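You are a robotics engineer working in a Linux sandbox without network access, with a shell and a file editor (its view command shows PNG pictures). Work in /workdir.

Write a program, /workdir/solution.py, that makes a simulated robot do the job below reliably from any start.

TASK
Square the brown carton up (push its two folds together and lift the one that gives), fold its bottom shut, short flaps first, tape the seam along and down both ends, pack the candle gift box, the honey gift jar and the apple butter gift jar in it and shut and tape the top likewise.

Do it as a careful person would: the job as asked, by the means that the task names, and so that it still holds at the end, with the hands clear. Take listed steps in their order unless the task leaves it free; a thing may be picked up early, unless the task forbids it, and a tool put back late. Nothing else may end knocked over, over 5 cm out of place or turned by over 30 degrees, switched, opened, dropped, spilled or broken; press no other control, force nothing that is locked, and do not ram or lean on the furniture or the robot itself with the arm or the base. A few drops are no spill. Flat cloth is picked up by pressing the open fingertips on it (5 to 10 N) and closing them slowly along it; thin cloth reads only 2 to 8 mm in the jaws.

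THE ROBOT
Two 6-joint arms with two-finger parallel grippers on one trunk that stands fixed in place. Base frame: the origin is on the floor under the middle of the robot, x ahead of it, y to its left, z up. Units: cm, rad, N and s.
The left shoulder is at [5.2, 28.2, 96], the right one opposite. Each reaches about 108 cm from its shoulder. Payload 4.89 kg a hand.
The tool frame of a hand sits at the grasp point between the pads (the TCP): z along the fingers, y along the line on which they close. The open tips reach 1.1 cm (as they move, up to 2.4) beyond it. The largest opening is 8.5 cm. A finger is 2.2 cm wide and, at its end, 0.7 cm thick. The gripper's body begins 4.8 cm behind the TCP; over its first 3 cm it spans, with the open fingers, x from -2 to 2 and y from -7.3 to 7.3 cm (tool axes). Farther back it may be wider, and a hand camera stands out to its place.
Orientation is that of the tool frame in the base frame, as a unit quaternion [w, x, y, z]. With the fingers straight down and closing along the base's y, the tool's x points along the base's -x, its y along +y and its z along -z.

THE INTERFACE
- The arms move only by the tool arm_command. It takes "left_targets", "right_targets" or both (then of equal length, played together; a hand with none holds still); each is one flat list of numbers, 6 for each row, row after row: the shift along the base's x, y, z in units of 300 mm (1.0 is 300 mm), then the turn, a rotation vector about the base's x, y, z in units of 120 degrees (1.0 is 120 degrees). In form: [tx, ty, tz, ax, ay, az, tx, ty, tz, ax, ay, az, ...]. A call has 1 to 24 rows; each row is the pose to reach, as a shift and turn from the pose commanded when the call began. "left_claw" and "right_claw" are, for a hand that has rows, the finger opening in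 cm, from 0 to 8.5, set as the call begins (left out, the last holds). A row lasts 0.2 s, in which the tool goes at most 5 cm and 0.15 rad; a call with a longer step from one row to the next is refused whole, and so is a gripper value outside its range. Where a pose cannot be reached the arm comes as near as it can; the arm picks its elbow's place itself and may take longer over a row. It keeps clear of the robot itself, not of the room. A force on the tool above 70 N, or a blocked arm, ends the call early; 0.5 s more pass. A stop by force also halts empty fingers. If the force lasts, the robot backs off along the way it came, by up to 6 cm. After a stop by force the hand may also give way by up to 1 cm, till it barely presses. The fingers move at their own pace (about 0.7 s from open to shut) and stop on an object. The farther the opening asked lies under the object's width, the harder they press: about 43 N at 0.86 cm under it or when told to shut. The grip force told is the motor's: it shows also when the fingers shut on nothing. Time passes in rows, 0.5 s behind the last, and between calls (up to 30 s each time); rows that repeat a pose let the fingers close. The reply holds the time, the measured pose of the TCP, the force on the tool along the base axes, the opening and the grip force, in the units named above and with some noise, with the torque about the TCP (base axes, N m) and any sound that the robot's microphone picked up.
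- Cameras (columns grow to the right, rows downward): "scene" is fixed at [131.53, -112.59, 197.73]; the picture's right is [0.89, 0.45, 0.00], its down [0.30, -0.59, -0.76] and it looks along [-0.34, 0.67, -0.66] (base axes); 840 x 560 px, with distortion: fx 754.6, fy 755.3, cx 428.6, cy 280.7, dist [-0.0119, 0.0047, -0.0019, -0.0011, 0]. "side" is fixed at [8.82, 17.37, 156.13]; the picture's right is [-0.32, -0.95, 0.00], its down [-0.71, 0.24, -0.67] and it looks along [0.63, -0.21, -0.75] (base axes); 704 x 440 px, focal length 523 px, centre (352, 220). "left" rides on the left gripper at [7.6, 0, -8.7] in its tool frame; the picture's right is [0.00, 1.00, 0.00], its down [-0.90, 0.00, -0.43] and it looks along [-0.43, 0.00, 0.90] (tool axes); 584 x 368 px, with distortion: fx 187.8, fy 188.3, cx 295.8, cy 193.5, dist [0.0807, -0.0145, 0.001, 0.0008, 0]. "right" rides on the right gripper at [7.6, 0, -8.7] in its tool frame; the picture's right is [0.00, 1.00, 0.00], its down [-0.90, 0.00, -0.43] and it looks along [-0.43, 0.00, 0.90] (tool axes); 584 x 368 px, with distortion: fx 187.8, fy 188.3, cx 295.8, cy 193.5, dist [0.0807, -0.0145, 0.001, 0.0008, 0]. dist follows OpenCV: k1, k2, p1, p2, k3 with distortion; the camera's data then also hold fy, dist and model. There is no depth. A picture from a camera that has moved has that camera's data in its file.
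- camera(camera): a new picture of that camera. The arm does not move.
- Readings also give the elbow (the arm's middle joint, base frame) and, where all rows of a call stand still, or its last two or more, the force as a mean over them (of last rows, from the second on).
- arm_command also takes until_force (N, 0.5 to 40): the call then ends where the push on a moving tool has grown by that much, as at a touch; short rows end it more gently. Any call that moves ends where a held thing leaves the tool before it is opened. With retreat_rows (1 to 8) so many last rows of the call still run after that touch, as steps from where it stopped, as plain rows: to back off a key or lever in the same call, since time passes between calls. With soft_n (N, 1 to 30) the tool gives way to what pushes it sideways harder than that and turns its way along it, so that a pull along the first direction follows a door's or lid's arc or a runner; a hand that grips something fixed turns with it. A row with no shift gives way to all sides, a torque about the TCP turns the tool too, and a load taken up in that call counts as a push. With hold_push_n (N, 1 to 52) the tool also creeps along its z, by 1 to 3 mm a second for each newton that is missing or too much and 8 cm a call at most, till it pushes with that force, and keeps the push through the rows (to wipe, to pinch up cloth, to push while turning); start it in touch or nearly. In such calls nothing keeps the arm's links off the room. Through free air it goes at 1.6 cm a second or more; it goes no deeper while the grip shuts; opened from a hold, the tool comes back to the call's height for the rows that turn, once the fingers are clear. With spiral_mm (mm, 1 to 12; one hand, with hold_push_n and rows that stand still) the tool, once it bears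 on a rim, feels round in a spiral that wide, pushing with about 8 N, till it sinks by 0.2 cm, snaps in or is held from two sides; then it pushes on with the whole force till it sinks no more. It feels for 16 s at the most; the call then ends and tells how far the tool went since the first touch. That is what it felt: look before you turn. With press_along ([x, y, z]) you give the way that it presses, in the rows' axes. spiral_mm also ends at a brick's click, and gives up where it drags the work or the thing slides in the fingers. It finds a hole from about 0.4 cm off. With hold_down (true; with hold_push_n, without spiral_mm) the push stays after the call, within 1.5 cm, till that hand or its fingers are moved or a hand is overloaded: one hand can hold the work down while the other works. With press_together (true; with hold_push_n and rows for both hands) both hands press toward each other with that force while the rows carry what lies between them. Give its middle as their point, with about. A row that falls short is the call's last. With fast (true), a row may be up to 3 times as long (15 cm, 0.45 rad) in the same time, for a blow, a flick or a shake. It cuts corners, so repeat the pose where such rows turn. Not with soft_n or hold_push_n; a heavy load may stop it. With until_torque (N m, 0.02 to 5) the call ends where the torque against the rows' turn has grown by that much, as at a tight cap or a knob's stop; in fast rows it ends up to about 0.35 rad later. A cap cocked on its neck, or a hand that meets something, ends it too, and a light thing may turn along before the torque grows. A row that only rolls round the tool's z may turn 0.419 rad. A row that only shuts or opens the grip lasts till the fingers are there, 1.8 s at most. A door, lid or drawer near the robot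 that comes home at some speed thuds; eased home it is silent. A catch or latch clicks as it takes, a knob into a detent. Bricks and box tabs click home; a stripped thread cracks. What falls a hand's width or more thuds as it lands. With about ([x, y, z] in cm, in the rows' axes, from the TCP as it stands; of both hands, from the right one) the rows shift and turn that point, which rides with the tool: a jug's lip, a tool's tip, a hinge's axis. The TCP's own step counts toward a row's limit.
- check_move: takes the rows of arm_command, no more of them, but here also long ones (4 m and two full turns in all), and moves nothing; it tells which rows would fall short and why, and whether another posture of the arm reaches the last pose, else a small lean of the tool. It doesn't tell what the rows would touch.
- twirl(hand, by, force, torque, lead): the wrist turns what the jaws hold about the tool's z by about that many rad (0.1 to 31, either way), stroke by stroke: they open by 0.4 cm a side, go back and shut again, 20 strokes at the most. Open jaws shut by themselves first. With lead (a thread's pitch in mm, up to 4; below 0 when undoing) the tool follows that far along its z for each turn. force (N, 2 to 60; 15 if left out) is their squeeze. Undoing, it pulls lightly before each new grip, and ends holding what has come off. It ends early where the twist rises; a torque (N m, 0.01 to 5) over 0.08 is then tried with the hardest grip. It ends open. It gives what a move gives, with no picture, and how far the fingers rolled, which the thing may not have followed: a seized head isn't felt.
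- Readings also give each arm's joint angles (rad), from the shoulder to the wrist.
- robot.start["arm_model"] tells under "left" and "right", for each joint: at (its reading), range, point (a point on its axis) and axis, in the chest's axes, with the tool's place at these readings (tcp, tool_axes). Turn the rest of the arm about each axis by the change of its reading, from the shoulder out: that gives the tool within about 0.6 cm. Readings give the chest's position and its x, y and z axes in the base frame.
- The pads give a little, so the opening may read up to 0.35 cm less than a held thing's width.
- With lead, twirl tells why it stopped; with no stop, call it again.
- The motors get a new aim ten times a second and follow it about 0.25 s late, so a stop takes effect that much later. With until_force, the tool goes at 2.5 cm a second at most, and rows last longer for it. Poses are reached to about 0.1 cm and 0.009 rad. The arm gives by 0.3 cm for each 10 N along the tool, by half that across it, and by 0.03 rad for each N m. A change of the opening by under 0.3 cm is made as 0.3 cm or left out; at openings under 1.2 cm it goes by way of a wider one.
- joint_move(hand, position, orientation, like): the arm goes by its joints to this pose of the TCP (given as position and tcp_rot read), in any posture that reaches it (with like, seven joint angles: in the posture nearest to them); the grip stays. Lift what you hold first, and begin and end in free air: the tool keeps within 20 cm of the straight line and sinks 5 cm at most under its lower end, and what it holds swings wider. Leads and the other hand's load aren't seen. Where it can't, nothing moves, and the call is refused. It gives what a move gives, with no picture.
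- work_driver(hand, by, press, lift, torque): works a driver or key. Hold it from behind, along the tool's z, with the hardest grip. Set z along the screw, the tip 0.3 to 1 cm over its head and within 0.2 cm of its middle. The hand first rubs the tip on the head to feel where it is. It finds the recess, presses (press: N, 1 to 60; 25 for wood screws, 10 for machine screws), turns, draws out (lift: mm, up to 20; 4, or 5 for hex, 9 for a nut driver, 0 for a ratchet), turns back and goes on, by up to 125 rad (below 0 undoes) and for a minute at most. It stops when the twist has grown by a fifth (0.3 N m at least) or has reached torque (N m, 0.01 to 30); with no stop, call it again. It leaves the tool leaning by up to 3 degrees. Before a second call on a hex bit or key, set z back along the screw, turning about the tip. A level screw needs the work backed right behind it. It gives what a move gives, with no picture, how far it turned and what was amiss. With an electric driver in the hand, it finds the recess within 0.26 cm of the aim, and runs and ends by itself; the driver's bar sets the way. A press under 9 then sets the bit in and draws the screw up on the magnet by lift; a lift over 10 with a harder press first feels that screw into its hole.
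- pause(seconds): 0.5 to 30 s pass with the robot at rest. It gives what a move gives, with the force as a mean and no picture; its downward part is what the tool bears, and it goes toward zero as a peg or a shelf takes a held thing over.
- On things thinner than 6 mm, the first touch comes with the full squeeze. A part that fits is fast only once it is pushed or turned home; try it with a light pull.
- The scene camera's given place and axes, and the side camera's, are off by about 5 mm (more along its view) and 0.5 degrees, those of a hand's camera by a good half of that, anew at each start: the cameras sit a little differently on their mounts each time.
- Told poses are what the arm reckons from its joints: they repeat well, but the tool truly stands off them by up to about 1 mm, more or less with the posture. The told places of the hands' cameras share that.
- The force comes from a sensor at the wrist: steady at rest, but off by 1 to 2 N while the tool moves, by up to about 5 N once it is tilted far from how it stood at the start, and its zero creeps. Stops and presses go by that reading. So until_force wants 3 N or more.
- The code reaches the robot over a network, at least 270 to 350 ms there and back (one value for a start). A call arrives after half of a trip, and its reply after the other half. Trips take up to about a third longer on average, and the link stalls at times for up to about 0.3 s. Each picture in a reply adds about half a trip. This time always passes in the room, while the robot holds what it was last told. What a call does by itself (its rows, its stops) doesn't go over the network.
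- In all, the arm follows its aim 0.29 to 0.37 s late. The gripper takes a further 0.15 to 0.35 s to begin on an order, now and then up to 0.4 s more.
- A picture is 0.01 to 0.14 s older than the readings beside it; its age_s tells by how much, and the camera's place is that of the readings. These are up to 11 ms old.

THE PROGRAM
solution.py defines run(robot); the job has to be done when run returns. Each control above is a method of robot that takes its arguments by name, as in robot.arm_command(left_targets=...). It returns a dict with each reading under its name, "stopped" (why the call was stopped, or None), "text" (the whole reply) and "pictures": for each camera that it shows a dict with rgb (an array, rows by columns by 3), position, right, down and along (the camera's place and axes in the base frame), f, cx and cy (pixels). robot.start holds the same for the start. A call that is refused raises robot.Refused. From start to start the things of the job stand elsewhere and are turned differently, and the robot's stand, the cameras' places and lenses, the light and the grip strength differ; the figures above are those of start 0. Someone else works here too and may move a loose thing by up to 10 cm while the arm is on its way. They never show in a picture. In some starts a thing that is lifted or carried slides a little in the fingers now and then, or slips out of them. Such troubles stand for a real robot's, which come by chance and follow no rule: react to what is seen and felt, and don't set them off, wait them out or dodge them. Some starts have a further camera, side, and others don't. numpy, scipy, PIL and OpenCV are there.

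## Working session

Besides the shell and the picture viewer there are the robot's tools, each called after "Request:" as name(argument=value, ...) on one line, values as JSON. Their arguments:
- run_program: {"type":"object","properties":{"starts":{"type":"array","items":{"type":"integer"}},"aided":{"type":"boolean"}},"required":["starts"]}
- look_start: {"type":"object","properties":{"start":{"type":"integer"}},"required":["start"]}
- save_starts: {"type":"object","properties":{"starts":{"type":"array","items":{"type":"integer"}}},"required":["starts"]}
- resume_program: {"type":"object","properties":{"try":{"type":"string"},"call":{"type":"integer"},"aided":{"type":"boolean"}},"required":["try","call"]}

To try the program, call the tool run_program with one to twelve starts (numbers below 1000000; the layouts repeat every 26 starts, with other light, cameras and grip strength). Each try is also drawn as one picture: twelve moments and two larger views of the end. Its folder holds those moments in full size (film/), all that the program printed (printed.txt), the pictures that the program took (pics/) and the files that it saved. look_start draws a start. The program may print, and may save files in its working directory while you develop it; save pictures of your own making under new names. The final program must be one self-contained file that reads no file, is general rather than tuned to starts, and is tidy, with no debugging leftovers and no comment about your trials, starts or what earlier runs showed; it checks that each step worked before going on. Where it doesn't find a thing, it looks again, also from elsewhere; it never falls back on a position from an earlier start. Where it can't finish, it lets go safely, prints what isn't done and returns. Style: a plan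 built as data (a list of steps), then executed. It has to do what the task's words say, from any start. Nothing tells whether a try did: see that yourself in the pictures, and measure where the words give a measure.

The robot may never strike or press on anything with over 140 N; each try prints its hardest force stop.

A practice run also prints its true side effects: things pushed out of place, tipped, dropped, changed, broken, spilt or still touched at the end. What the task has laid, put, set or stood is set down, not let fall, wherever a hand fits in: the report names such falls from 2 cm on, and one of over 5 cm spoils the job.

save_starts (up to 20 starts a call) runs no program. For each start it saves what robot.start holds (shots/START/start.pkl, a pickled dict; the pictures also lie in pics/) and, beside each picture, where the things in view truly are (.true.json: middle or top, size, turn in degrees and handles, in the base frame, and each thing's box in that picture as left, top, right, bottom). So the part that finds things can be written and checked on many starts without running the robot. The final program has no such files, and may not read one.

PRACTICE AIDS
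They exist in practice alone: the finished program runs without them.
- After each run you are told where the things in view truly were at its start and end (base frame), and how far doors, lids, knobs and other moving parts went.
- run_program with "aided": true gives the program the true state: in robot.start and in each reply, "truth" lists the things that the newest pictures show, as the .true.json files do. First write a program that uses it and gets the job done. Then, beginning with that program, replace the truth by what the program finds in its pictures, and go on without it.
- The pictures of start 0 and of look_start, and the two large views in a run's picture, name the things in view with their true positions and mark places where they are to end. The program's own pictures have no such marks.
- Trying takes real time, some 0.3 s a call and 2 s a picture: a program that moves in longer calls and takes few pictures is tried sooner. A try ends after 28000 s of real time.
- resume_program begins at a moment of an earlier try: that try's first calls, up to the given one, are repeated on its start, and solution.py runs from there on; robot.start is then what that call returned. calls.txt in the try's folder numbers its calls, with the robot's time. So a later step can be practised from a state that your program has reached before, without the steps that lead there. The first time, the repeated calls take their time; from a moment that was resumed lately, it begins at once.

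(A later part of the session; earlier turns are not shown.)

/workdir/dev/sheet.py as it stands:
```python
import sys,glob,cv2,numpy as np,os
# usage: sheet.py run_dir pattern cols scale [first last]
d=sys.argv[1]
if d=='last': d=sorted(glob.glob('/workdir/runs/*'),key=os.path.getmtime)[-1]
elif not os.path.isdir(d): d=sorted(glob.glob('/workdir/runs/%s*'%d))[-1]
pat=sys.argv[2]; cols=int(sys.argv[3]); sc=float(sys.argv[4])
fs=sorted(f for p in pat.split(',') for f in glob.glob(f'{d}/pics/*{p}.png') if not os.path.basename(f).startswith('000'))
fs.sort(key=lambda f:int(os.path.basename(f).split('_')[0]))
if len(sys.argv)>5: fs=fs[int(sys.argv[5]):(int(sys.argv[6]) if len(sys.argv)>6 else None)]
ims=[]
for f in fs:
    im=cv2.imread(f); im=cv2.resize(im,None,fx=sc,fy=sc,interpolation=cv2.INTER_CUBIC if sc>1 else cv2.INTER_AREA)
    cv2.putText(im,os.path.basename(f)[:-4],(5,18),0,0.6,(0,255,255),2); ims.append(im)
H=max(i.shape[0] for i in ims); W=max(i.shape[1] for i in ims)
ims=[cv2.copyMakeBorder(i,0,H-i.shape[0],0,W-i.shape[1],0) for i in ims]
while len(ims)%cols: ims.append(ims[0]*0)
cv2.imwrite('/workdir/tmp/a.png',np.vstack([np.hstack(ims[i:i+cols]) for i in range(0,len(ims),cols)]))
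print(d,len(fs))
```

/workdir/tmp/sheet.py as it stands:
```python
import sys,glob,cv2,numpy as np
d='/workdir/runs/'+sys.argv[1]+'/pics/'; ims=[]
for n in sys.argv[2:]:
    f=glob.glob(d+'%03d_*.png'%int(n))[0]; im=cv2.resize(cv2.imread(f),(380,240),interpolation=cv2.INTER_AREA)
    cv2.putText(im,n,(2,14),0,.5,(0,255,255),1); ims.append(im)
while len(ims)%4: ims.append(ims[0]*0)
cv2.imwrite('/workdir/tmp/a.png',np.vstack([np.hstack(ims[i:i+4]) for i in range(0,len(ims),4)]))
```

```bash
cd /workdir; cat src/5_eyes* src/6_poses*
```

```text
# ---------------------------------------------------------------- finding the things

GOODS = (CANDLES, HONEY, APPLE_BUTTER)
# From how high, and from how far short of each quarter of the table, it is surveyed.
SURVEYS = ((46, 15), (50, 28), (36, 10))


def printed_end(views, spot):
    """The flat carton's spot, heading for the end with the printed wall: that is the fold which can rise."""
    grid = np.dstack([*np.meshgrid(np.arange(2, 14, 0.15), np.arange(-4.5, 4.5, 0.15)), np.full((60, 80), 1.2)])

    def roughness(way):
        total = 0.0
        for view in views:
            light, card = (view.sample(view.colours[name], way.world(grid)) for name in ('light', 'card'))
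            shown = cv2.erode(cv2.blur(card, (9, 9)), disc(4)) > 0.6
            detail = np.abs(light - cv2.blur(light, (9, 9))) / (light + 10)
            total += float(detail[shown].sum()) / max(shown.sum(), 1000)
        return total

    return max((spot, spot.step(yaw=180)), key=roughness)


def lid_end(views, kind, spot):
    """A lying jar's spot, heading for its lid, which is darker than honey and lighter than apple butter."""
    band = [[(u, JAR_RADIUS * sin(a), JAR_RADIUS * (1 + cos(a))) for a in range(-50, 51, 10)]
            for u in np.arange(1.9, 3, 0.2)]

    def light(way):
        lights = np.array([view.sample(view.colours['light'], way.world(band)) for view in views])
        votes = np.array([view.sample(view.evidence(kind.shape()[0].look), way.world(band)) for view in views])
        return np.percentile(lights[votes >= min(votes.max(), 0.5)], 35)

    return (min if kind is HONEY else max)((spot, spot.step(yaw=180)), key=light)


class Eyes:
    """Finds the things in pictures and keeps where they are."""

    def __init__(self, robot, arms, bench):
        self.robot, self.arms, self.bench = robot, arms, bench
        self.fixed = [camera for camera in robot.start['pictures'] if camera not in HANDS]
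        self.known, self.views = {}, []

    def take(self, *cameras):
        return [View(self.robot.camera(camera=camera)['pictures'][camera], self.bench, 1.0 if camera in HANDS else 0.3)
                for camera in cameras]

    def look_over(self, hand, place, height):
        """Pictures of a place from two points above it."""
        poses = overlook(hand, place, height + 8, 12), overlook(hand, place, height)
        return [view for pose in poses for view in self.look_from({hand: pose})]

    def look_from(self, goals):
        """Pictures by the hands from these poses, one after the other if the arms would be in each other's way."""
        goals = {hand: self.arms.raised(hand, pose) for hand, pose in goals.items()}
        if len(goals) > 1 and self.arms.free_route(goals) is None:
            return [view for hand, pose in goals.items() for view in self.look_from({hand: pose})]
        self.arms.travel(goals, {hand: 8.5 for hand in goals if not self.arms.held[hand]})
        return self.take(*goals)

    def only_for(self, name, views):
        """The views without the other things, whose colours could be taken for those of a small thing."""
        others = [points for other, points in self.bench.things.items() if other != name]
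        return views if name == 'carton' else [view.blanked(others) for view in views]

    def keep(self, match):
        self.known[match.kind.name] = match
        self.bench.note(match.kind.name, extent(match))

    def expect(self, kind, spot, extras=None):
        """Notes where a thing should be now that it has been handled."""
        self.keep(Match(kind, spot, kind.extras if extras is None else extras, 0.0, False))

    def spot(self, kind):
        return self.known[kind.name].spot

    def astray(self, kind):
        """Whether a thing has been in a hand since it was last seen on the table."""
        return kind.name not in self.bench.things

    def survey(self, height, short):
        """Pictures of the whole table: of each quarter by a free hand, and by the fixed cameras."""
        cells = Bench.CELLS[self.bench.top & Bench.NEAR]
        along = np.linalg.svd(cells - cells.mean(axis=0), full_matrices=False)[2][0]
        quarters = [part.mean(axis=0) for part in np.array_split(cells[np.argsort(cells @ along * along[1])], 4)]
        views = []
        for right, left in ((0, 2), (1, 3)):
            views += self.look_from({hand: overlook(hand, quarters[index], height, short)
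                                     for hand, index in (('left', left), ('right', right)) if not self.arms.held[hand]})
        return views + self.take(*self.fixed)

    def searches(self, views, kinds):
        """The best fit for each form of a thing, wherever no other thing is known to be."""
        name, free = kinds[0].name, Bench.NEAR.copy()
        for other, points in self.bench.things.items():
            if other != name:
                free &= depth_inside(~self.bench.footprint(points)) > 1.5
        yaw = self.known[name].spot.yaw if name in self.known else 0.0
        return [search(views, kind, free, yaw) for kind in kinds]

    def seek(self, views, *kinds):
        """Looks for a thing anywhere in the views, and tells whether it is found."""
        match = best_of(self.searches(self.only_for(kinds[0].name, views), kinds))
        if match.sound:
            self.keep(match)
        return match.sound

    def hunt(self, *kinds):
        """Finds a thing that is not where it was: over the place where a hand lost it, or else by surveys."""
        name = kinds[0].name
        lost = self.arms.lost.get(name)
        if lost and self.seek(self.look_over(*lost, 42) + self.take(*self.fixed), *kinds):
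            return
        if not any(self.seek(self.survey(*survey), *kinds) for survey in SURVEYS):
            raise Trouble(f'the {name} is not to be found')

    def take_stock(self):
        """Maps the table and finds all that the job needs."""
        views = self.take(*HANDS, *self.fixed)
        self.bench.find_top(views)
        self.bench.find_obstacles()
        for survey in SURVEYS:
            views += self.survey(*survey)
            self.bench.find_top(views)
            missing = [kind.name for kind in (FLAT, GUN, *GOODS) if not self.seek(views, kind)]
            if not missing:
                self.bench.find_obstacles()
                self.expect(FLAT, printed_end(views, self.spot(FLAT)))
                return
        raise Trouble('not found: ' + ', '.join(missing))

    def sees_tape(self, spot, top):
        """Whether the last look from both ends shows a strip, unlike the card beside it, along and down both."""
        def contrast(view, track):
            grid = spot.world([[(u, v, z) for v in (-1, 0, 1, -5.5, -4.5, -3.5, 3.5, 4.5, 5.5)] for u, z in track])
            layers = view.sample(view.colours['blueness'], grid), np.log(view.sample(view.colours['light'], grid) + 1)
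            return sum(np.abs(np.median(layer[:, :3], axis=1) - np.median(layer[:, 3:], axis=1)) for layer in layers)

        seam = np.max([contrast(view, [(u, top) for u in range(-10, 11, 2)]) for view in self.views], axis=0)
        tabs = [contrast(view, [(side * END, top - down) for down in (1.5, 2.5, 3.5)])
                for view, side in zip(self.views, (-1, 1))]
        return min(seam.min(), np.min(tabs)) > 0.15

    def inspect(self, look, *kinds, tolerance=3.0):
        """Sees a thing in the near views that `look` takes of its last known place, and follows it if it has moved."""
        for _ in range(4):
            before = self.known[kinds[0].name]
            views = self.views = self.only_for(kinds[0].name, look(before))
            match = best_of([fit(views, kind, before.spot, before.extras if kind is before.kind else None)
                             for kind in kinds])
            if match.kind is not kinds[0]:
                match = best_of([match, *self.searches(views, kinds)])
            if match.sound:
                self.keep(match)
                if match.spot.near(before.spot, tolerance, 12) and match.kind is before.kind:
                    return match
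            elif not self.seek(views + self.take(*self.fixed), *kinds):
                self.hunt(*kinds)
        raise Trouble(f'the {kinds[0].name} is not to be seen as it should be')

    def inspect_from(self, hand, pose, kind):
        return self.inspect(lambda _: self.look_from({hand: pose}), kind).spot


# ---------------------------------------------------------------- where the hands go at the carton
# A spot is the middle of the carton's footprint. The left hand works on its -u end and its +v side.

def at_ends(spot):
    return ('left', -spot.u), ('right', spot.u)


def at_sides(spot):
    return ('left', spot.v), ('right', -spot.v)


def watch_poses(match):
    """Both hands looking at the carton from its ends, or as nearly so as the arms allow."""
    if match.kind is FLAT:
        return {hand: overlook(hand, match.spot.p + MIRROR[hand] @ vec(0, -17, 0), 30) for hand in HANDS}
    top = extent(match)[:, 2].max() - TABLE
    spot = Spot(*match.spot.p[:2], np.clip(wrap(match.spot.yaw + 65, 180), -40, 35) - 65)
    above = spot.at(z=max(top, 15) + 7)
    return {hand: within_reach(hand, Pose(above + out * 19, leaning(-out, 28))) for hand, out in at_ends(spot)}


def slide_poses(spot, way, reach):
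    """Shut fingertips on the flat carton, on either side of its middle."""
    line = spot.step(yaw=way)
    return {hand: touching(line.at(z=1.3) + out * reach, UP, leaning(-out, 12), 0) for hand, out in at_ends(line)}


def heel_pose(spot, lean, gap=0.0):
    """The left fingers at the foot of the fold that stays on the table."""
    R = leaning(spot.u, lean)
    return Pose(spot.at(-HALF_LENGTH - gap, 0, 0.05 + 2.5 * sin(lean)) - R @ vec(-1.1, 0, tip_reach(5)), R)


def fold_pose(spot, angle, press=0.0, depth=1.6):
    """The right fingers against the fold that rises, with the end walls at this angle to the table."""
    lean = float(np.interp(angle, [60, 85, 105, 115], [0, 25, 45, 55]))
    R, normal = leaning(-spot.u, -lean), spot.u * cos(lean) + UP * sin(lean)
    fold = spot.at(HALF_LENGTH + 2 * HALF_WIDTH * cos(angle), 0, BOARD + 2 * HALF_WIDTH * sin(angle))
    fold += normal * (BOARD * max(sin(angle - lean), sin(lean)) - press)
    return Pose(fold - R @ vec(-1.1, 0, tip_reach(5) - depth), R)


CLAMP_CLAWS = {'left': 6.0, 'right': 0.0}


def clamp_poses(spot, height, share, gap):
    """The hands against the end walls, part way through a quarter turn: the left one drives, the right is the pivot."""
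    rolls = {'left': 45 - 90 * share, 'right': 44 - 44 * share}
    return {hand: touching(spot.at(z=height) + out * (END + gap), out,
                           frame(-out * cos(60) - spin(spot.u, rolls[hand]) @ UP * sin(60), out), CLAMP_CLAWS[hand])
            for hand, out in at_ends(spot)}


def flap_pose(hinge, out, angle, radius, lean, opening, gap):
    """Fingertips on the outside of a flap that is folded inward by this angle."""
    along, normal = UP * cos(angle) - out * sin(angle), out * cos(angle) + UP * sin(angle)
    R = leaning(-out, lean)
    if angle < -lean:
        return Pose(hinge + along * FLAP + R @ vec(1.45 + gap, 0, 2.0 - tip_reach(opening)), R)
    return touching(hinge + along * radius + normal * (BOARD + gap), normal, R, opening)


def short_flap_poses(spot, hinge, angle, gap=0.0):
    radius = 5.5 - max(angle, 0) / 145
    return {hand: flap_pose(spot.at(z=hinge - 0.05) + out * HALF_LENGTH, out, angle, radius, 22, 3, gap)
            for hand, out in at_ends(spot)}


def long_flap_poses(spot, hinge, angle, gap=0.0):
    lean = 25 if hinge == TOP_HINGE else float(np.interp(angle, [0, 40], [12, 25]))
    radius = 5.5 - max(angle, 0) / 100
    return {hand: flap_pose(spot.at(z=hinge + 0.15) + out * HALF_WIDTH, out, angle, radius, lean, 6, gap)
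            for hand, out in at_sides(spot)}


def spread_poses(spot, angle, gap=0.0):
    """Fingertips on the insides of the long top flaps, which are folded outward by this angle."""
    poses = {}
    for (hand, out), (_, end) in zip(at_sides(spot), at_ends(spot)):
        along, normal = UP * cos(angle) + out * sin(angle), UP * sin(angle) - out * cos(angle)
        point = spot.at(z=TOP_HINGE + 0.1) + out * HALF_WIDTH + end * 4 + along * 5.8 + normal * gap
        poses[hand] = touching(point, normal, frame(-UP, out), 3)
    return poses


def straddle(spot, hinge, angle):
    """The pose and opening in which the left hand holds both long flaps at this angle, a finger on each."""
    opening = min(8.5, 2 * (HALF_WIDTH - 5.6 * sin(angle) + BOARD * cos(angle)))
    point = spot.at(-3, 0, hinge + 5.6 * cos(angle) + BOARD * sin(angle))
    return touching(point, UP, leaning(spot.u, 25), opening), opening


def pin_pose(spot, top):
    """The left fingertips on the shut carton, beside the tape and out of the gun's way."""
    return touching(spot.at(-4, 5.8, top), UP, frame(spot.u * 1.19 - spot.v * 1.43 - UP, spot.v), 0)


# The hand in the gun's frame: as it is meant to hold it, and across the roll of a gun that stands on edge.
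GUN_GRIP = Pose(vec(3.5, 0, 0.4), frame(vec(1, 0, -1), vec(1, 0, 1)))
ROLL_GRIPS = [Pose(ROLL - 3 * heading(way), frame(heading(way), vec(side, 0, 0)))
              for way in (95, 80, 65) for side in (1, -1)]


def gun_load(grip):
    """The gun as balls in the frame of the hand."""
    return [(*(vec(u, v, 0) - grip.p) @ grip.R, radius)
            for u, v, radius in ((-4.5, 0, 2.4), (*ROLL[:2], 5.8), (18.5, -1, 3.2), (22.5, -2.8, 3.0))]


def gun_grip_pose(kind, spot, grip=GUN_GRIP):
    rest = ON_NOSE if kind is GUN_ON_NOSE else ON_EDGE if kind is GUN_ON_EDGE else ON_PLATE
    return Pose(spot.world(rest.p + rest.R @ grip.p), spot.axes.T @ rest.R @ grip.R)


def roller_pose(spot, u, z, facing, press, lean, grip=GUN_GRIP):
    """The right hand bearing with the gun's roller on the point (u, z) of a face, allowing for how the grip gives.

    The face looks toward +u at 0 and up at 90. The gun hangs straight down at a lean of 0.
    """
    normal, along = spot.u * cos(facing) + UP * sin(facing), spot.u * sin(lean) - UP * cos(lean)
    across, lever = cross(-spot.v, along), ROLLER[0] - grip.p[0]
    give = press * (0.04 * along * (along @ normal) + 3e-4 * lever ** 2 * across * (across @ normal))
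    axes = np.column_stack([along, across, -spot.v])
    origin = spot.at(u, 0, z) + normal * ROLLER_RADIUS - give - axes @ ROLLER
    return Pose(origin + axes @ grip.p, axes @ grip.R)


# How each gift is held: its width, the TCP's place on it, its radius. How it is packed: the TCP's place in the carton,
# the tool's tilt, and the least share of it that shows its colour there.
Handling = namedtuple('Handling', 'width offset height radius place tilt shown')
HANDLING = {CANDLES.name: Handling(4.8, 2.0, 3.2, 6.5, (5.2, 2.0, 1.3), 14, 0.06),
            HONEY.name: Handling(5.35, 0.0, 5.3, 2.7, (-0.6, 3.3, 0.4), 0, 0.45),
            APPLE_BUTTER.name: Handling(5.35, 0.0, 5.3, 2.7, (-0.6, -3.3, 0.4), 0, 0.45)}
OVER_FLAPS = TOP_HINGE + FLAP + 2


def packed_pose(spot, name):
    how = HANDLING[name]
    upright = frame(-UP, -spot.v * np.sign(how.place[1]))
    return Pose(spot.at(*how.place) + UP * how.height, spin(-spot.v, how.tilt) @ upright)


# ---------------------------------------------------------------- choosing where to work

Station = namedtuple('Station', 'poses load', defaults=((),))


def squaring_stations(flat):
    spot = flat.step(-HALF_WIDTH)
    return [Station({'left': heel_pose(spot, 0, 1.5), 'right': fold_pose(spot, 0, -1.5, 0.3)}),
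            Station({'left': heel_pose(spot, 38, 0.5), 'right': fold_pose(spot, 105)}),
            Station({'right': fold_pose(spot, 135)})]


def carrying_stations(flat, work):
    return [Station(clamp_poses(flat.step(-HALF_WIDTH).toward(work, share), SIDE, 0, gap))
            for share, gap in ((0, 3), (0, 0), (0.3, 0), (0.6, 0))]


def making_stations(spot):
    clamps = (SIDE, 0, 3), (HALF_TUBE, 0, 3), (13, 0.25, 0), (16, 0.45, 0), (HALF_TUBE, 1, 3), (6, 1, 3)
    stations, gun = [Station(clamp_poses(spot, *place)) for place in clamps], gun_load(GUN_GRIP)
    for hinge, wide in ((BOTTOM_HINGE, 0), (TOP_HINGE, -55)):
        top = hinge + 0.4
        stations += [Station(short_flap_poses(spot, hinge, angle, gap)) for angle, gap in ((0, 3), (140, 0))]
        stations += [Station(lifted(long_flap_poses(spot, hinge, angle, gap), height))
                     for angle, gap, height in ((wide, 2, 0), (wide, 2, 5), (90, 0, 0))]
        stations += [Station({'left': straddle(spot, hinge, 90)[0], 'right': roller_pose(spot, *place)}, gun)
                     for place in ((END + 4, top - 6, 0, 0, 0), (3, top, 90, 0, 0))]
        stations += [Station({'left': pin_pose(spot, top), 'right': roller_pose(spot, *place)}, gun)
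                     for place in ((-4, top, 90, 0, 20), (-END, top - 1, 180, 0, 56), (-END - 3, top - 6, 180, 0, 50))]
    stations += [Station(spread_poses(spot, angle)) for angle in (0, 80)]
    stations += [Station(lifted(clamp_poses(spot, height, share, 5.5), 8))
                 for height in (SIDE, HALF_TUBE) for share in (0, 1)]
    return stations + [Station({hand: packed_pose(spot, kind.name)}) for kind in GOODS for hand in HANDS]


def carpet(spot, half_u, half_v):
    """Small balls that cover a rectangle on the table."""
    points = spot.world(block(np.linspace(-half_u, half_u, 11), np.linspace(-half_v, half_v, 8), (1,)))
    return np.column_stack([points, np.full(len(points), 0.5)])


def bodies(station):
    return [body(hand, joints(hand, pose)[0], station.load if hand == 'right' else ())[1]
            for hand, pose in station.poses.items()]


class Planner:
    """Chooses where the carton is squared and made up, and where gifts that are in the way wait meanwhile."""
    MOVABLE = ('table', 'carton', *HANDLING)

    def __init__(self, eyes, bench):
        self.eyes, self.bench = eyes, bench
        self.square = self.work = self.busy = None

    def margins(self, stations, without=MOVABLE):
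        """For each station the least room: to the joints' limits, between the arms, and to what is on the table."""
        margins = []
        for station in stations:
            balls = bodies(station)
            gaps = [arm_gap(one[:ARM_BALLS], other) for one, other in itertools.permutations(balls, 2)]
            margins.append(min(self.bench.headroom(np.vstack(balls), without), *gaps,
                               *(room(hand, pose) for hand, pose in station.poses.items())))
        return np.array(margins)

    def support(self, spot, half_u, half_v):
        return self.bench.read(self.bench.inset, spot.world(block((-half_u, half_u), (-half_v, half_v), (0,)))).min()

    def room_round(self, flat):
        return self.bench.headroom(carpet(flat, HALF_FLAT, HALF_TUBE), self.MOVABLE)

    def squaring_margins(self, flat):
        return np.append(self.margins(squaring_stations(flat) + carrying_stations(flat, self.work)),
                         [self.support(flat, HALF_FLAT + 2, 4), self.support(flat, HALF_FLAT, HALF_TUBE) + 5,
                          self.room_round(flat) + 1])

    def making_margins(self, spot):
        return np.append(self.margins(making_stations(spot)),
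                         [self.support(spot, END, SIDE), self.bench.headroom(carpet(spot, END, 16), self.MOVABLE)])

    def slide_route(self, start, goal):
        """The spots through which the flat carton passes, turning on the way or at its end, and the room round it."""
        routes = [[start.toward(goal, share) for share in np.linspace(0, 1, 9)]]
        shifted = Spot(*goal.p[:2], start.yaw)
        legs = (start, shifted), (shifted, goal)
        routes.append([first.toward(last, share) for first, last in legs for share in np.linspace(0, 1, 5)])
        rooms = [min(3.0, *map(self.room_round, route[2:])) for route in routes]
        return routes[int(np.argmax(rooms))], max(rooms)

    def best_spot(self, worth, start):
        """Starts from the best few of some spots that face the robot, on the way from the start to before its chest."""
        def improved(seed):
            change = climb(lambda state: worth(seed.step(*state)), vec(0, 0, 0), (1, 1, 3), [(-40, 40)] * 3, 4, 1)
            return seed.step(*change)

        seeds = [Spot(*start.toward(Spot(60, -5), share).p[:2], yaw)
                 for share in (0, 0.3, 0.6, 0.9) for yaw in (-45, -65, -85)]
        return max(map(improved, sorted(seeds, key=worth)[-4:]), key=worth)

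    def choose(self):
        flat = self.eyes.spot(FLAT)

        def ease(margins):
            return -float((np.maximum(4 - margins, 0) ** 2).sum())

        def squaring_worth(spot):
            return (ease(np.append(self.squaring_margins(spot), self.slide_route(flat, spot)[1] + 1))
                    - 0.1 * norm(spot.p - flat.p) - 0.03 * abs(wrap(spot.yaw - flat.yaw)))

        self.work = self.best_spot(lambda spot: ease(self.making_margins(spot)) - 0.1 * norm(spot.p - flat.p), flat)
        self.square = flat if self.squaring_margins(flat).min() >= 2 else self.best_spot(squaring_worth, flat)
        if min(self.squaring_margins(self.square).min(), self.making_margins(self.work).min()) < 0:
            raise Trouble('there is no place on the table where the arms can work on the carton')
        stations = squaring_stations(self.square) + carrying_stations(self.square, self.work)
        balls = [ball for station in stations + making_stations(self.work) for ball in bodies(station)]
        balls += [carpet(spot, HALF_FLAT, HALF_TUBE) for spot in self.slide_route(flat, self.square)[0]]
        balls += [carpet(self.square.step(-HALF_WIDTH).toward(self.work, share), END + 4, 16) for share in (0, 0.5, 1)]
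        balls = np.vstack(balls)
        self.busy = balls[balls[:, 2] - balls[:, 3] < TABLE + 12]

    def elbow_room(self, places, radius):
        """The room between gifts at these places and all that moves while the carton is made up."""
        beside = np.linalg.norm(places[:, None, :2] - self.busy[None, :, :2], axis=2) - radius
        above = self.busy[:, 2] - TABLE - JAR_HEIGHT
        return (np.hypot(np.maximum(beside, 0), np.maximum(above, 0)) - self.busy[:, 3]).min(axis=1)

    def in_the_way(self, kind):
        return self.elbow_room(self.eyes.spot(kind).p[None], HANDLING[kind.name].radius)[0] < 2.5

    def parkings(self, kind, hand, off_the_way=4.5):
        """The free places that are this far out of the way and within the hand's reach, the nearest first."""
        radius, heights = HANDLING[kind.name].radius, self.bench.heights(('table', kind.name))
        free = (self.bench.inset > radius + 3) & (depth_inside(heights <= 0) > radius + 7)
        places = Bench.CELLS[::2, ::2][free[::2, ::2]]
        places = places[self.elbow_room(places, radius) > off_the_way]
        for place in sorted(places, key=lambda place: norm(place - self.eyes.spot(kind).p)):
            grasp = Pose(place + UP * 4, leaning(outward(hand, place), 0))
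            if self.margins([Station({hand: grasp})], ('table', kind.name))[0] > 3:
                yield place
```

```bash
cd /workdir; python3 tmp/sheet.py 102_start165 192 195 222 270 272 275 277 278 279 281 283 302
```

```text
(no output)
```

View /workdir/tmp/a.png

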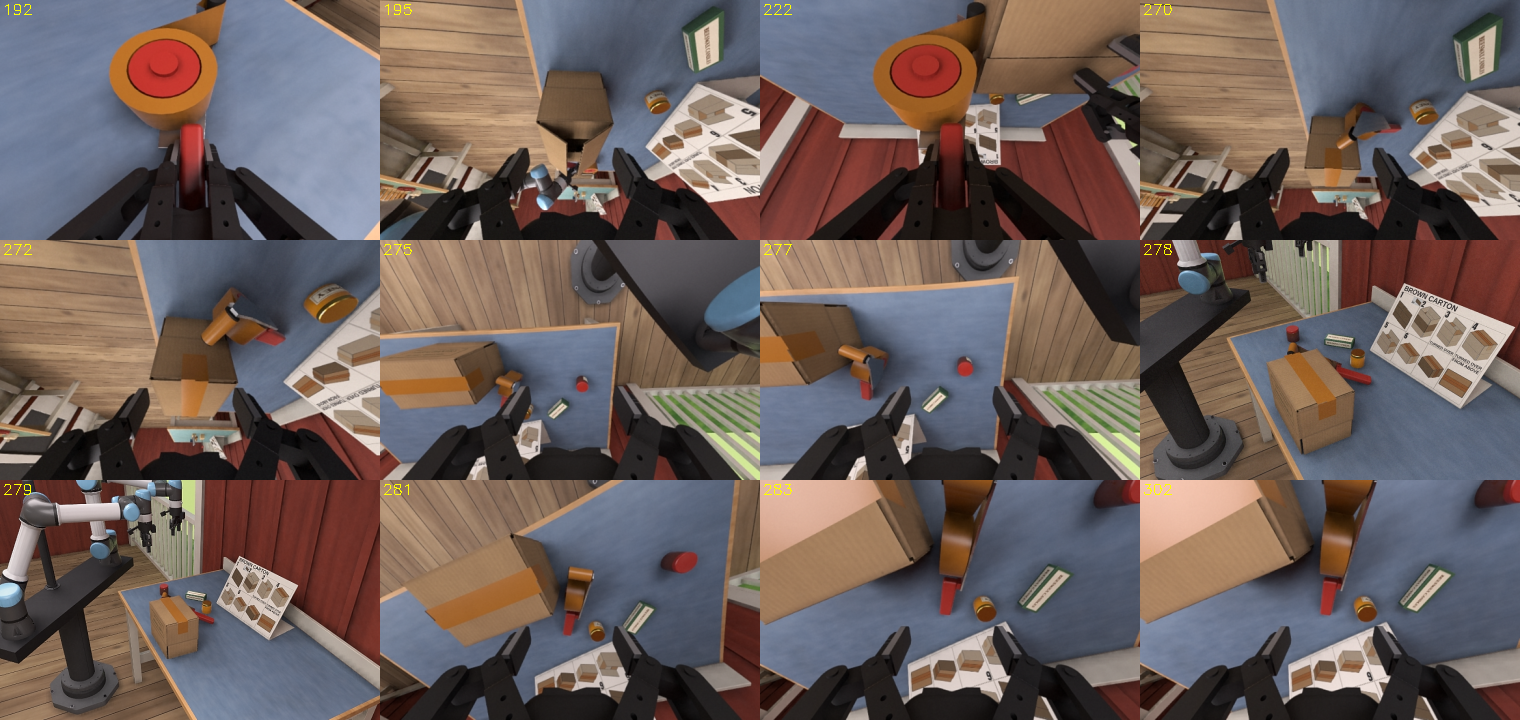

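```bash
cd /workdir; cat src/3_sight* | sed -n '1,140p'; cat src/4_bench*; cat dev/b.sh; ls dev
```

```text
# ---------------------------------------------------------------- seeing

TABLE_COLOUR = vec(103, 114, 135)
Part = namedtuple('Part', 'look points')
Kind = namedtuple('Kind', 'name shape period least extras bounds', defaults=((), ()))
Match = namedtuple('Match', 'kind spot extras score sound')

# How much a pixel of each colour speaks for or against its belonging to a thing.
LOOKS = {
    'carton': {'card': 1, 'amber': 1, 'table': -1},
    'candles': {'green': 1, 'table': -1, 'amber': -0.5, 'red': -0.5},
    'label': {'pale': 1, 'table': -1},
    'honey': {'amber': 1, 'gleam': 1, 'table': -1, 'green': -0.5},
    'apple butter': {'red': 1, 'table': -1, 'green': -0.5, 'card': -0.3},
    'red plastic': {'red': 1, 'table': -1, 'card': -0.5, 'amber': -0.3},
    'tape': {'amber': 1, 'table': -0.5, 'card': -0.5, 'red': 0.3},
    'held tape': {'amber': 1, 'table': -0.5, 'card': -0.3, 'red': -0.3},
    'shaded tape': {'amber': 1, 'card': 0.4, 'table': -1},
}


def colour_classes(rgb):
    """For each colour that matters, how surely each pixel has it. The table top serves as the white balance."""
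    pixels = rgb.astype(np.float32) + 4
    sample = pixels[::4, ::4].reshape(-1, 3)
    sample = sample[(sample[:, 2] > 1.1 * sample[:, 0]) & (sample[:, 1] > 40) & (sample[:, 1] < 215)]
    if len(sample) > 300:
        gain = TABLE_COLOUR / np.median(sample, axis=0)
        pixels *= np.clip(gain / gain[1], 0.9, 1.1).astype(np.float32)
    r, b = np.log(pixels[..., 0] / pixels[..., 1]), np.log(pixels[..., 2] / pixels[..., 1])
    lit = ramp(pixels.max(axis=2), 25, 50)
    red = ramp(r + 0.5 * np.minimum(b, 0), 0.22, 0.42) * lit
    amber = ramp(-b, 0.48, 0.64) * ramp(r, -0.08, -0.02) * (1 - red) * lit
    return {'red': red, 'amber': amber,
            'card': ramp(r - b, 0.2, 0.42) * ramp(r, 0.05, 0.13) * np.clip(1 - red - amber, 0, 1) * lit,
            'green': ramp(-r, 0.06, 0.16) * ramp(-b, -0.02, 0.1) * lit,
            'table': ramp(b - r, 0.0, 0.18) * ramp(b, 0.02, 0.08) * ramp(r, -0.27, -0.21) * ramp(-r, -0.08, 0.0) * lit,
            'pale': ramp(pixels.min(axis=2), 120, 160) * ramp(r - b, 0.0, 0.06) * ramp(b - r, -0.4, -0.3),
            'gleam': ramp(pixels[..., :2].min(axis=2), 205, 235) * ramp(-b, 0.12, 0.25) * (1 - amber),
            'blueness': b, 'light': pixels.mean(axis=2)}


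class View:
    """A picture, freed of its lens's distortion and sorted into colours."""

    def __init__(self, picture, bench, trust=1.0):
        self.eye, self.bench, self.trust = vec(*picture['position']), bench, trust
        self.axes = np.array([picture['right'], picture['down'], picture['along']], float)
        self.focal, self.centre = vec(picture['f'], picture.get('fy', picture['f'])), vec(picture['cx'], picture['cy'])
        lens = np.array([[self.focal[0], 0, self.centre[0]], [0, self.focal[1], self.centre[1]], [0, 0, 1]])
        rgb = cv2.undistort(np.ascontiguousarray(picture['rgb']), lens, vec(*picture.get('dist', [0] * 5)))
        self.colours, self.size, self.evidences = colour_classes(rgb), vec(*rgb.shape[1::-1]), {}

    def blanked(self, things):
        """The view without the colours of the pixels that these things cover."""
        shown = np.ones(self.colours['light'].shape, np.uint8)
        for pixels in map(self.project, things):
            pixels = pixels[np.abs(pixels).max(axis=1) < 3000]
            if len(pixels):
                cv2.fillConvexPoly(shown, cv2.convexHull(pixels.astype(np.int32)), 0)
        view = copy.copy(self)
        view.colours, view.evidences = {name: layer * shown for name, layer in self.colours.items()}, {}
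        return view

    def project(self, points):
        """Pixel places of points; those behind the camera land far outside the picture."""
        seen = (points - self.eye) @ self.axes.T
        depth = seen[..., 2:]
        return np.where(depth > 1, seen[..., :2] / np.maximum(depth, 1) * self.focal + self.centre, -1e5)

    def on_level(self, pixels, z):
        """Where the rays through pixels meet a level plane; those that never do land far away."""
        rays = ((pixels - self.centre) / self.focal) @ self.axes[:2] + self.axes[2]
        return self.eye + rays * ((z - self.eye[2]) / np.minimum(rays[..., 2:], -1e-3))

    def sample(self, layer, points):
        """A layer of the picture, read at a grid of points."""
        pixels = self.project(points).astype(np.float32)
        return cv2.remap(layer, pixels[..., 0], pixels[..., 1], cv2.INTER_LINEAR)

    def evidence(self, look):
        """Each pixel's vote. Brown counts for the carton only where the table, not the floor, lies behind it."""
        if look not in self.evidences:
            votes = sum(weight * self.colours[colour] for colour, weight in LOOKS[look].items())
            if look == 'carton':
                pixels = np.dstack(np.meshgrid(np.arange(self.size[0]), np.arange(self.size[1])))
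                before_table = self.bench.read(self.bench.plain, self.on_level(pixels, TABLE))
                votes = np.where(before_table, votes, np.minimum(votes, 0))
            self.evidences[look] = votes.astype(np.float32)
        return self.evidences[look]

    def outline(self, parts, border=2):
        """For each look of a shape: the pixels that it covers, and the votes there."""
        parts = [part for part in parts if part.look in LOOKS]
        corners = [self.project(part.points) for part in parts]
        if min(c.min() for c in corners) < -3000 or max(c.max() for c in corners) > 3000:
            return []
        low = np.maximum(np.vstack(corners).min(axis=0) - border, 0).astype(int)
        high = np.minimum(np.vstack(corners).max(axis=0) + border + 1, self.size).astype(int)
        if (high - low).min() < 4:
            return []
        masks = {}
        for part, points in zip(parts, corners):
            mask = masks.setdefault(part.look, np.zeros((high - low)[::-1], np.uint8))
            hull = cv2.convexHull(np.round((points - low) * 16).astype(np.int32))
            cv2.fillConvexPoly(mask, hull, 255, cv2.LINE_AA, 4)
        return [(mask.astype(np.float32) / 255, self.evidence(look)[low[1]:high[1], low[0]:high[0]])
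                for look, mask in masks.items()]


def placed(shape, spot, extras=()):
    return [Part(part.look, spot.world(part.points)) for part in shape(*extras)]


def extent(match):
    return np.vstack([part.points for part in placed(match.kind.shape, match.spot, match.extras)])


def agreement(view, parts):
    """The shares of an outline that speak for and against it, how much of its colour lies round it, and its area."""
    depth = (parts[0].points.mean(axis=0) - view.eye) @ view.axes[2]
    width = int(np.clip(1.5 * view.focal[0] / max(depth, 1), 3, 25))
    layers = view.outline(parts, width + 1)
    area = sum(mask.sum() for mask, _ in layers)
    if area < 20:
        return vec(0, 0, 0, 0)
    whole = np.maximum.reduce([mask for mask, _ in layers])
    rim = cv2.dilate(whole, np.ones((2 * width + 1,) * 2, np.uint8)) - cv2.dilate(whole, np.ones((3, 3), np.uint8))
    return vec(sum((mask * np.maximum(votes, 0)).sum() for mask, votes in layers) / area,
               sum((mask * np.maximum(-votes, 0)).sum() for mask, votes in layers) / area,
               (rim * np.maximum(layers[0][1], 0)).sum() / (rim.sum() + 1e-6), area * (depth / view.focal[0]) ** 2)


def judge(views, kind, spot, extras):
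    """How well a thing at this spot agrees with the views; those in which the spot is hidden count little."""
    parts = placed(kind.shape, spot, extras)
    shares = np.array([agreement(view, parts) for view in views])
    weights = [view.trust * min(1.0, 2 * share[:2].sum()) ** 2 + 1e-6 for view, share in zip(views, shares)]
    filled, missing, spilled, _ = np.average(shares, 0, weights)
    explained = sum(view.trust * share[3] * (share[0] - share[1] - share[2]) for view, share in zip(views, shares))
# ---------------------------------------------------------------- the table and what stands on it

def disc(radius):
    return cv2.getStructuringElement(cv2.MORPH_ELLIPSE, (2 * round(radius) + 1,) * 2)


def depth_inside(mask):
    return cv2.distanceTransform(mask.astype(np.uint8), cv2.DIST_L2, 5)


class Bench:
    """A map of the table in cells of 1 cm, with the height of everything known to stand on it."""
    CORNER = vec(-40, -160)
    CELLS = np.dstack([*np.meshgrid(np.arange(230), np.arange(290)), np.zeros((290, 230))]) + (*CORNER, TABLE)
    NEAR = np.linalg.norm(CELLS[..., :2], axis=2) < 140
    TALL = 28.0

    def __init__(self):
        self.top = self.plain = np.zeros(self.CELLS.shape[:2], bool)
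        self.inset = self.bare = np.zeros(self.top.shape, np.float32)
        self.ground = np.zeros(self.top.shape, np.float32)
        self.things, self.roofs = {}, {}

    def read(self, layer, points):
        cells = np.clip(np.round(points[..., :2] - self.CORNER), 0, vec(*layer.shape[::-1]) - 1).astype(int)
        return layer[cells[..., 1], cells[..., 0]]

    def footprint(self, points):
        mask = np.zeros(self.top.shape, np.uint8)
        cv2.fillConvexPoly(mask, cv2.convexHull(np.round(points[:, :2] - self.CORNER).astype(np.int32)), 1)
        return mask.astype(bool)

    def find_top(self, views):
        """Takes the outline of the table from the large stretches of its colour."""
        def votes(colour):
            return sum(view.trust * view.sample(view.colours[colour], self.CELLS) for view in views)

        self.bare = votes('table')
        seen = (self.bare > np.maximum(0.25, 0.6 * (votes('card') + votes('red')))).astype(np.uint8)
        _, labels, stats, _ = cv2.connectedComponentsWithStats(cv2.morphologyEx(seen, cv2.MORPH_OPEN, disc(3)))
        large = 1 + np.flatnonzero(stats[1:, cv2.CC_STAT_AREA] > 700)
        if not len(large):
            raise Trouble('the table is not in sight')
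        self.top = self.footprint(self.CELLS[np.isin(labels, large)])
        self.inset = depth_inside(self.top) - depth_inside(~self.top)
        self.plain = self.inset > 1

    def slope_over(self, points):
        """The heights of an unknown thing that covers these points: it rises steeply from its edge before the robot."""
        corners = cv2.approxPolyDP(cv2.convexHull(points[:, :2].astype(np.float32)), 1.5, True)[:, 0]
        inward = (np.roll(corners, -1, axis=0) - corners) @ np.array([[0, 1], [-1, 0]])
        front = np.argmax(np.linalg.norm(inward, axis=1) * ((inward * corners).sum(axis=1) > 0))
        depth = (self.CELLS[..., :2] - corners[front]) @ unit(inward[front])
        return np.where(self.footprint(points), np.maximum(2 + 2 * depth, 2), -40)

    def find_obstacles(self):
        """Whatever hides the table and is none of the job's things counts as tall, and so does all behind the table."""
        hidden = (self.inset > 1) & (self.bare < 0.25)
        for points in self.things.values():
            hidden &= depth_inside(~self.footprint(points)) > 4
        count, labels = cv2.connectedComponents(cv2.morphologyEx(hidden.astype(np.uint8), cv2.MORPH_OPEN, disc(2)))
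        behind = np.any([self.read(self.top, self.CELLS * share) for share in np.linspace(0.3, 1, 36)], axis=0)
        behind = cv2.morphologyEx((behind & (self.inset <= 1)).astype(np.uint8), cv2.MORPH_OPEN, disc(3)) > 0
        slopes = [self.slope_over(self.CELLS[labels == label]) for label in range(1, count)]
        slopes.append(np.where(behind, 2 + 2 * depth_inside(behind), -40))
        self.ground = np.minimum(np.max(slopes, axis=0), self.TALL)
        self.plain = (self.inset > 1) & (depth_inside(labels == 0) > 1)
        self.roofs = {}

    def note(self, name, points):
        """Keeps where a thing is, by points that span it; with no points, forgets it."""
        self.things.pop(name, None)
        if points is not None:
            self.things[name] = points
        self.roofs = {}

    def heights(self, without=()):
        table = (self.inset > -3) & ('table' not in without)
        heights = np.where(table, np.maximum(self.ground, 0), self.ground).astype(np.float32)
        for name, points in self.things.items():
            if name not in without:
                heights[self.footprint(points)] = points[:, 2].max() - TABLE
        return heights

    def headroom(self, balls, without=()):
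        """The least room between these balls and anything under or beside them."""
        if without not in self.roofs:
            heights = self.heights(without)
            self.roofs[without] = np.array([cv2.dilate(heights, disc(radius)) for radius in range(0, 13, 2)])
        radii = np.arange(0, 13, 2)[:, None]
        roofs = np.array([self.read(roof, balls) for roof in self.roofs[without]])
        above = balls[:, 2] - TABLE - roofs
        distance = np.hypot(np.maximum(radii - 1, 0), np.maximum(above, 0)) + np.minimum(above, 0) * (radii == 0)
        return float((distance.min(axis=0) - balls[:, 3]).min())


#!/bin/bash
# b.sh ['{opt}' [experiment file]] -> solution.py with spy (dev); b.sh final -> plain
cd /workdir; cat src/[0-9]*.py > tmp/sol.py; cat tmp/sol.py > solution.py
if [ "$1" != final ]; then echo "OPT = ${1:-{\}}" >> solution.py; cat dev/spy.py >> solution.py; fi
if [ -n "$2" ]; then cat dev/$2 >> solution.py; fi
python3 -c "import ast;ast.parse(open('/workdir/solution.py').read())"
b.sh
col.py
crop.py
d1.py
dbg.py
e1.py
e10.py
e11.py
e12.py
e13.py
e14.py
e15.py
e16.py
e17.py
e18.py
e19.py
e2.py
e20.py
e21.py
e22.py
e23.py
e24.py
e3.py
e4.py
e5.py
e6.py
e7.py
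e8.py
e9.py
ed.py
f.sh
fl.py
geo.py
gun.py
gunlist.py
kin.py
lg.sh
lib.sh
mk.sh
ortho_all.py
p.sh
rig.py
s.sh
sheet.py
spy.py
st.py
t.py
tab.py
x1.py
x2.py
x3.py
x4.py
x5.py
x6.py
x_edge.py
x_lean.py
x_reseat.py
```

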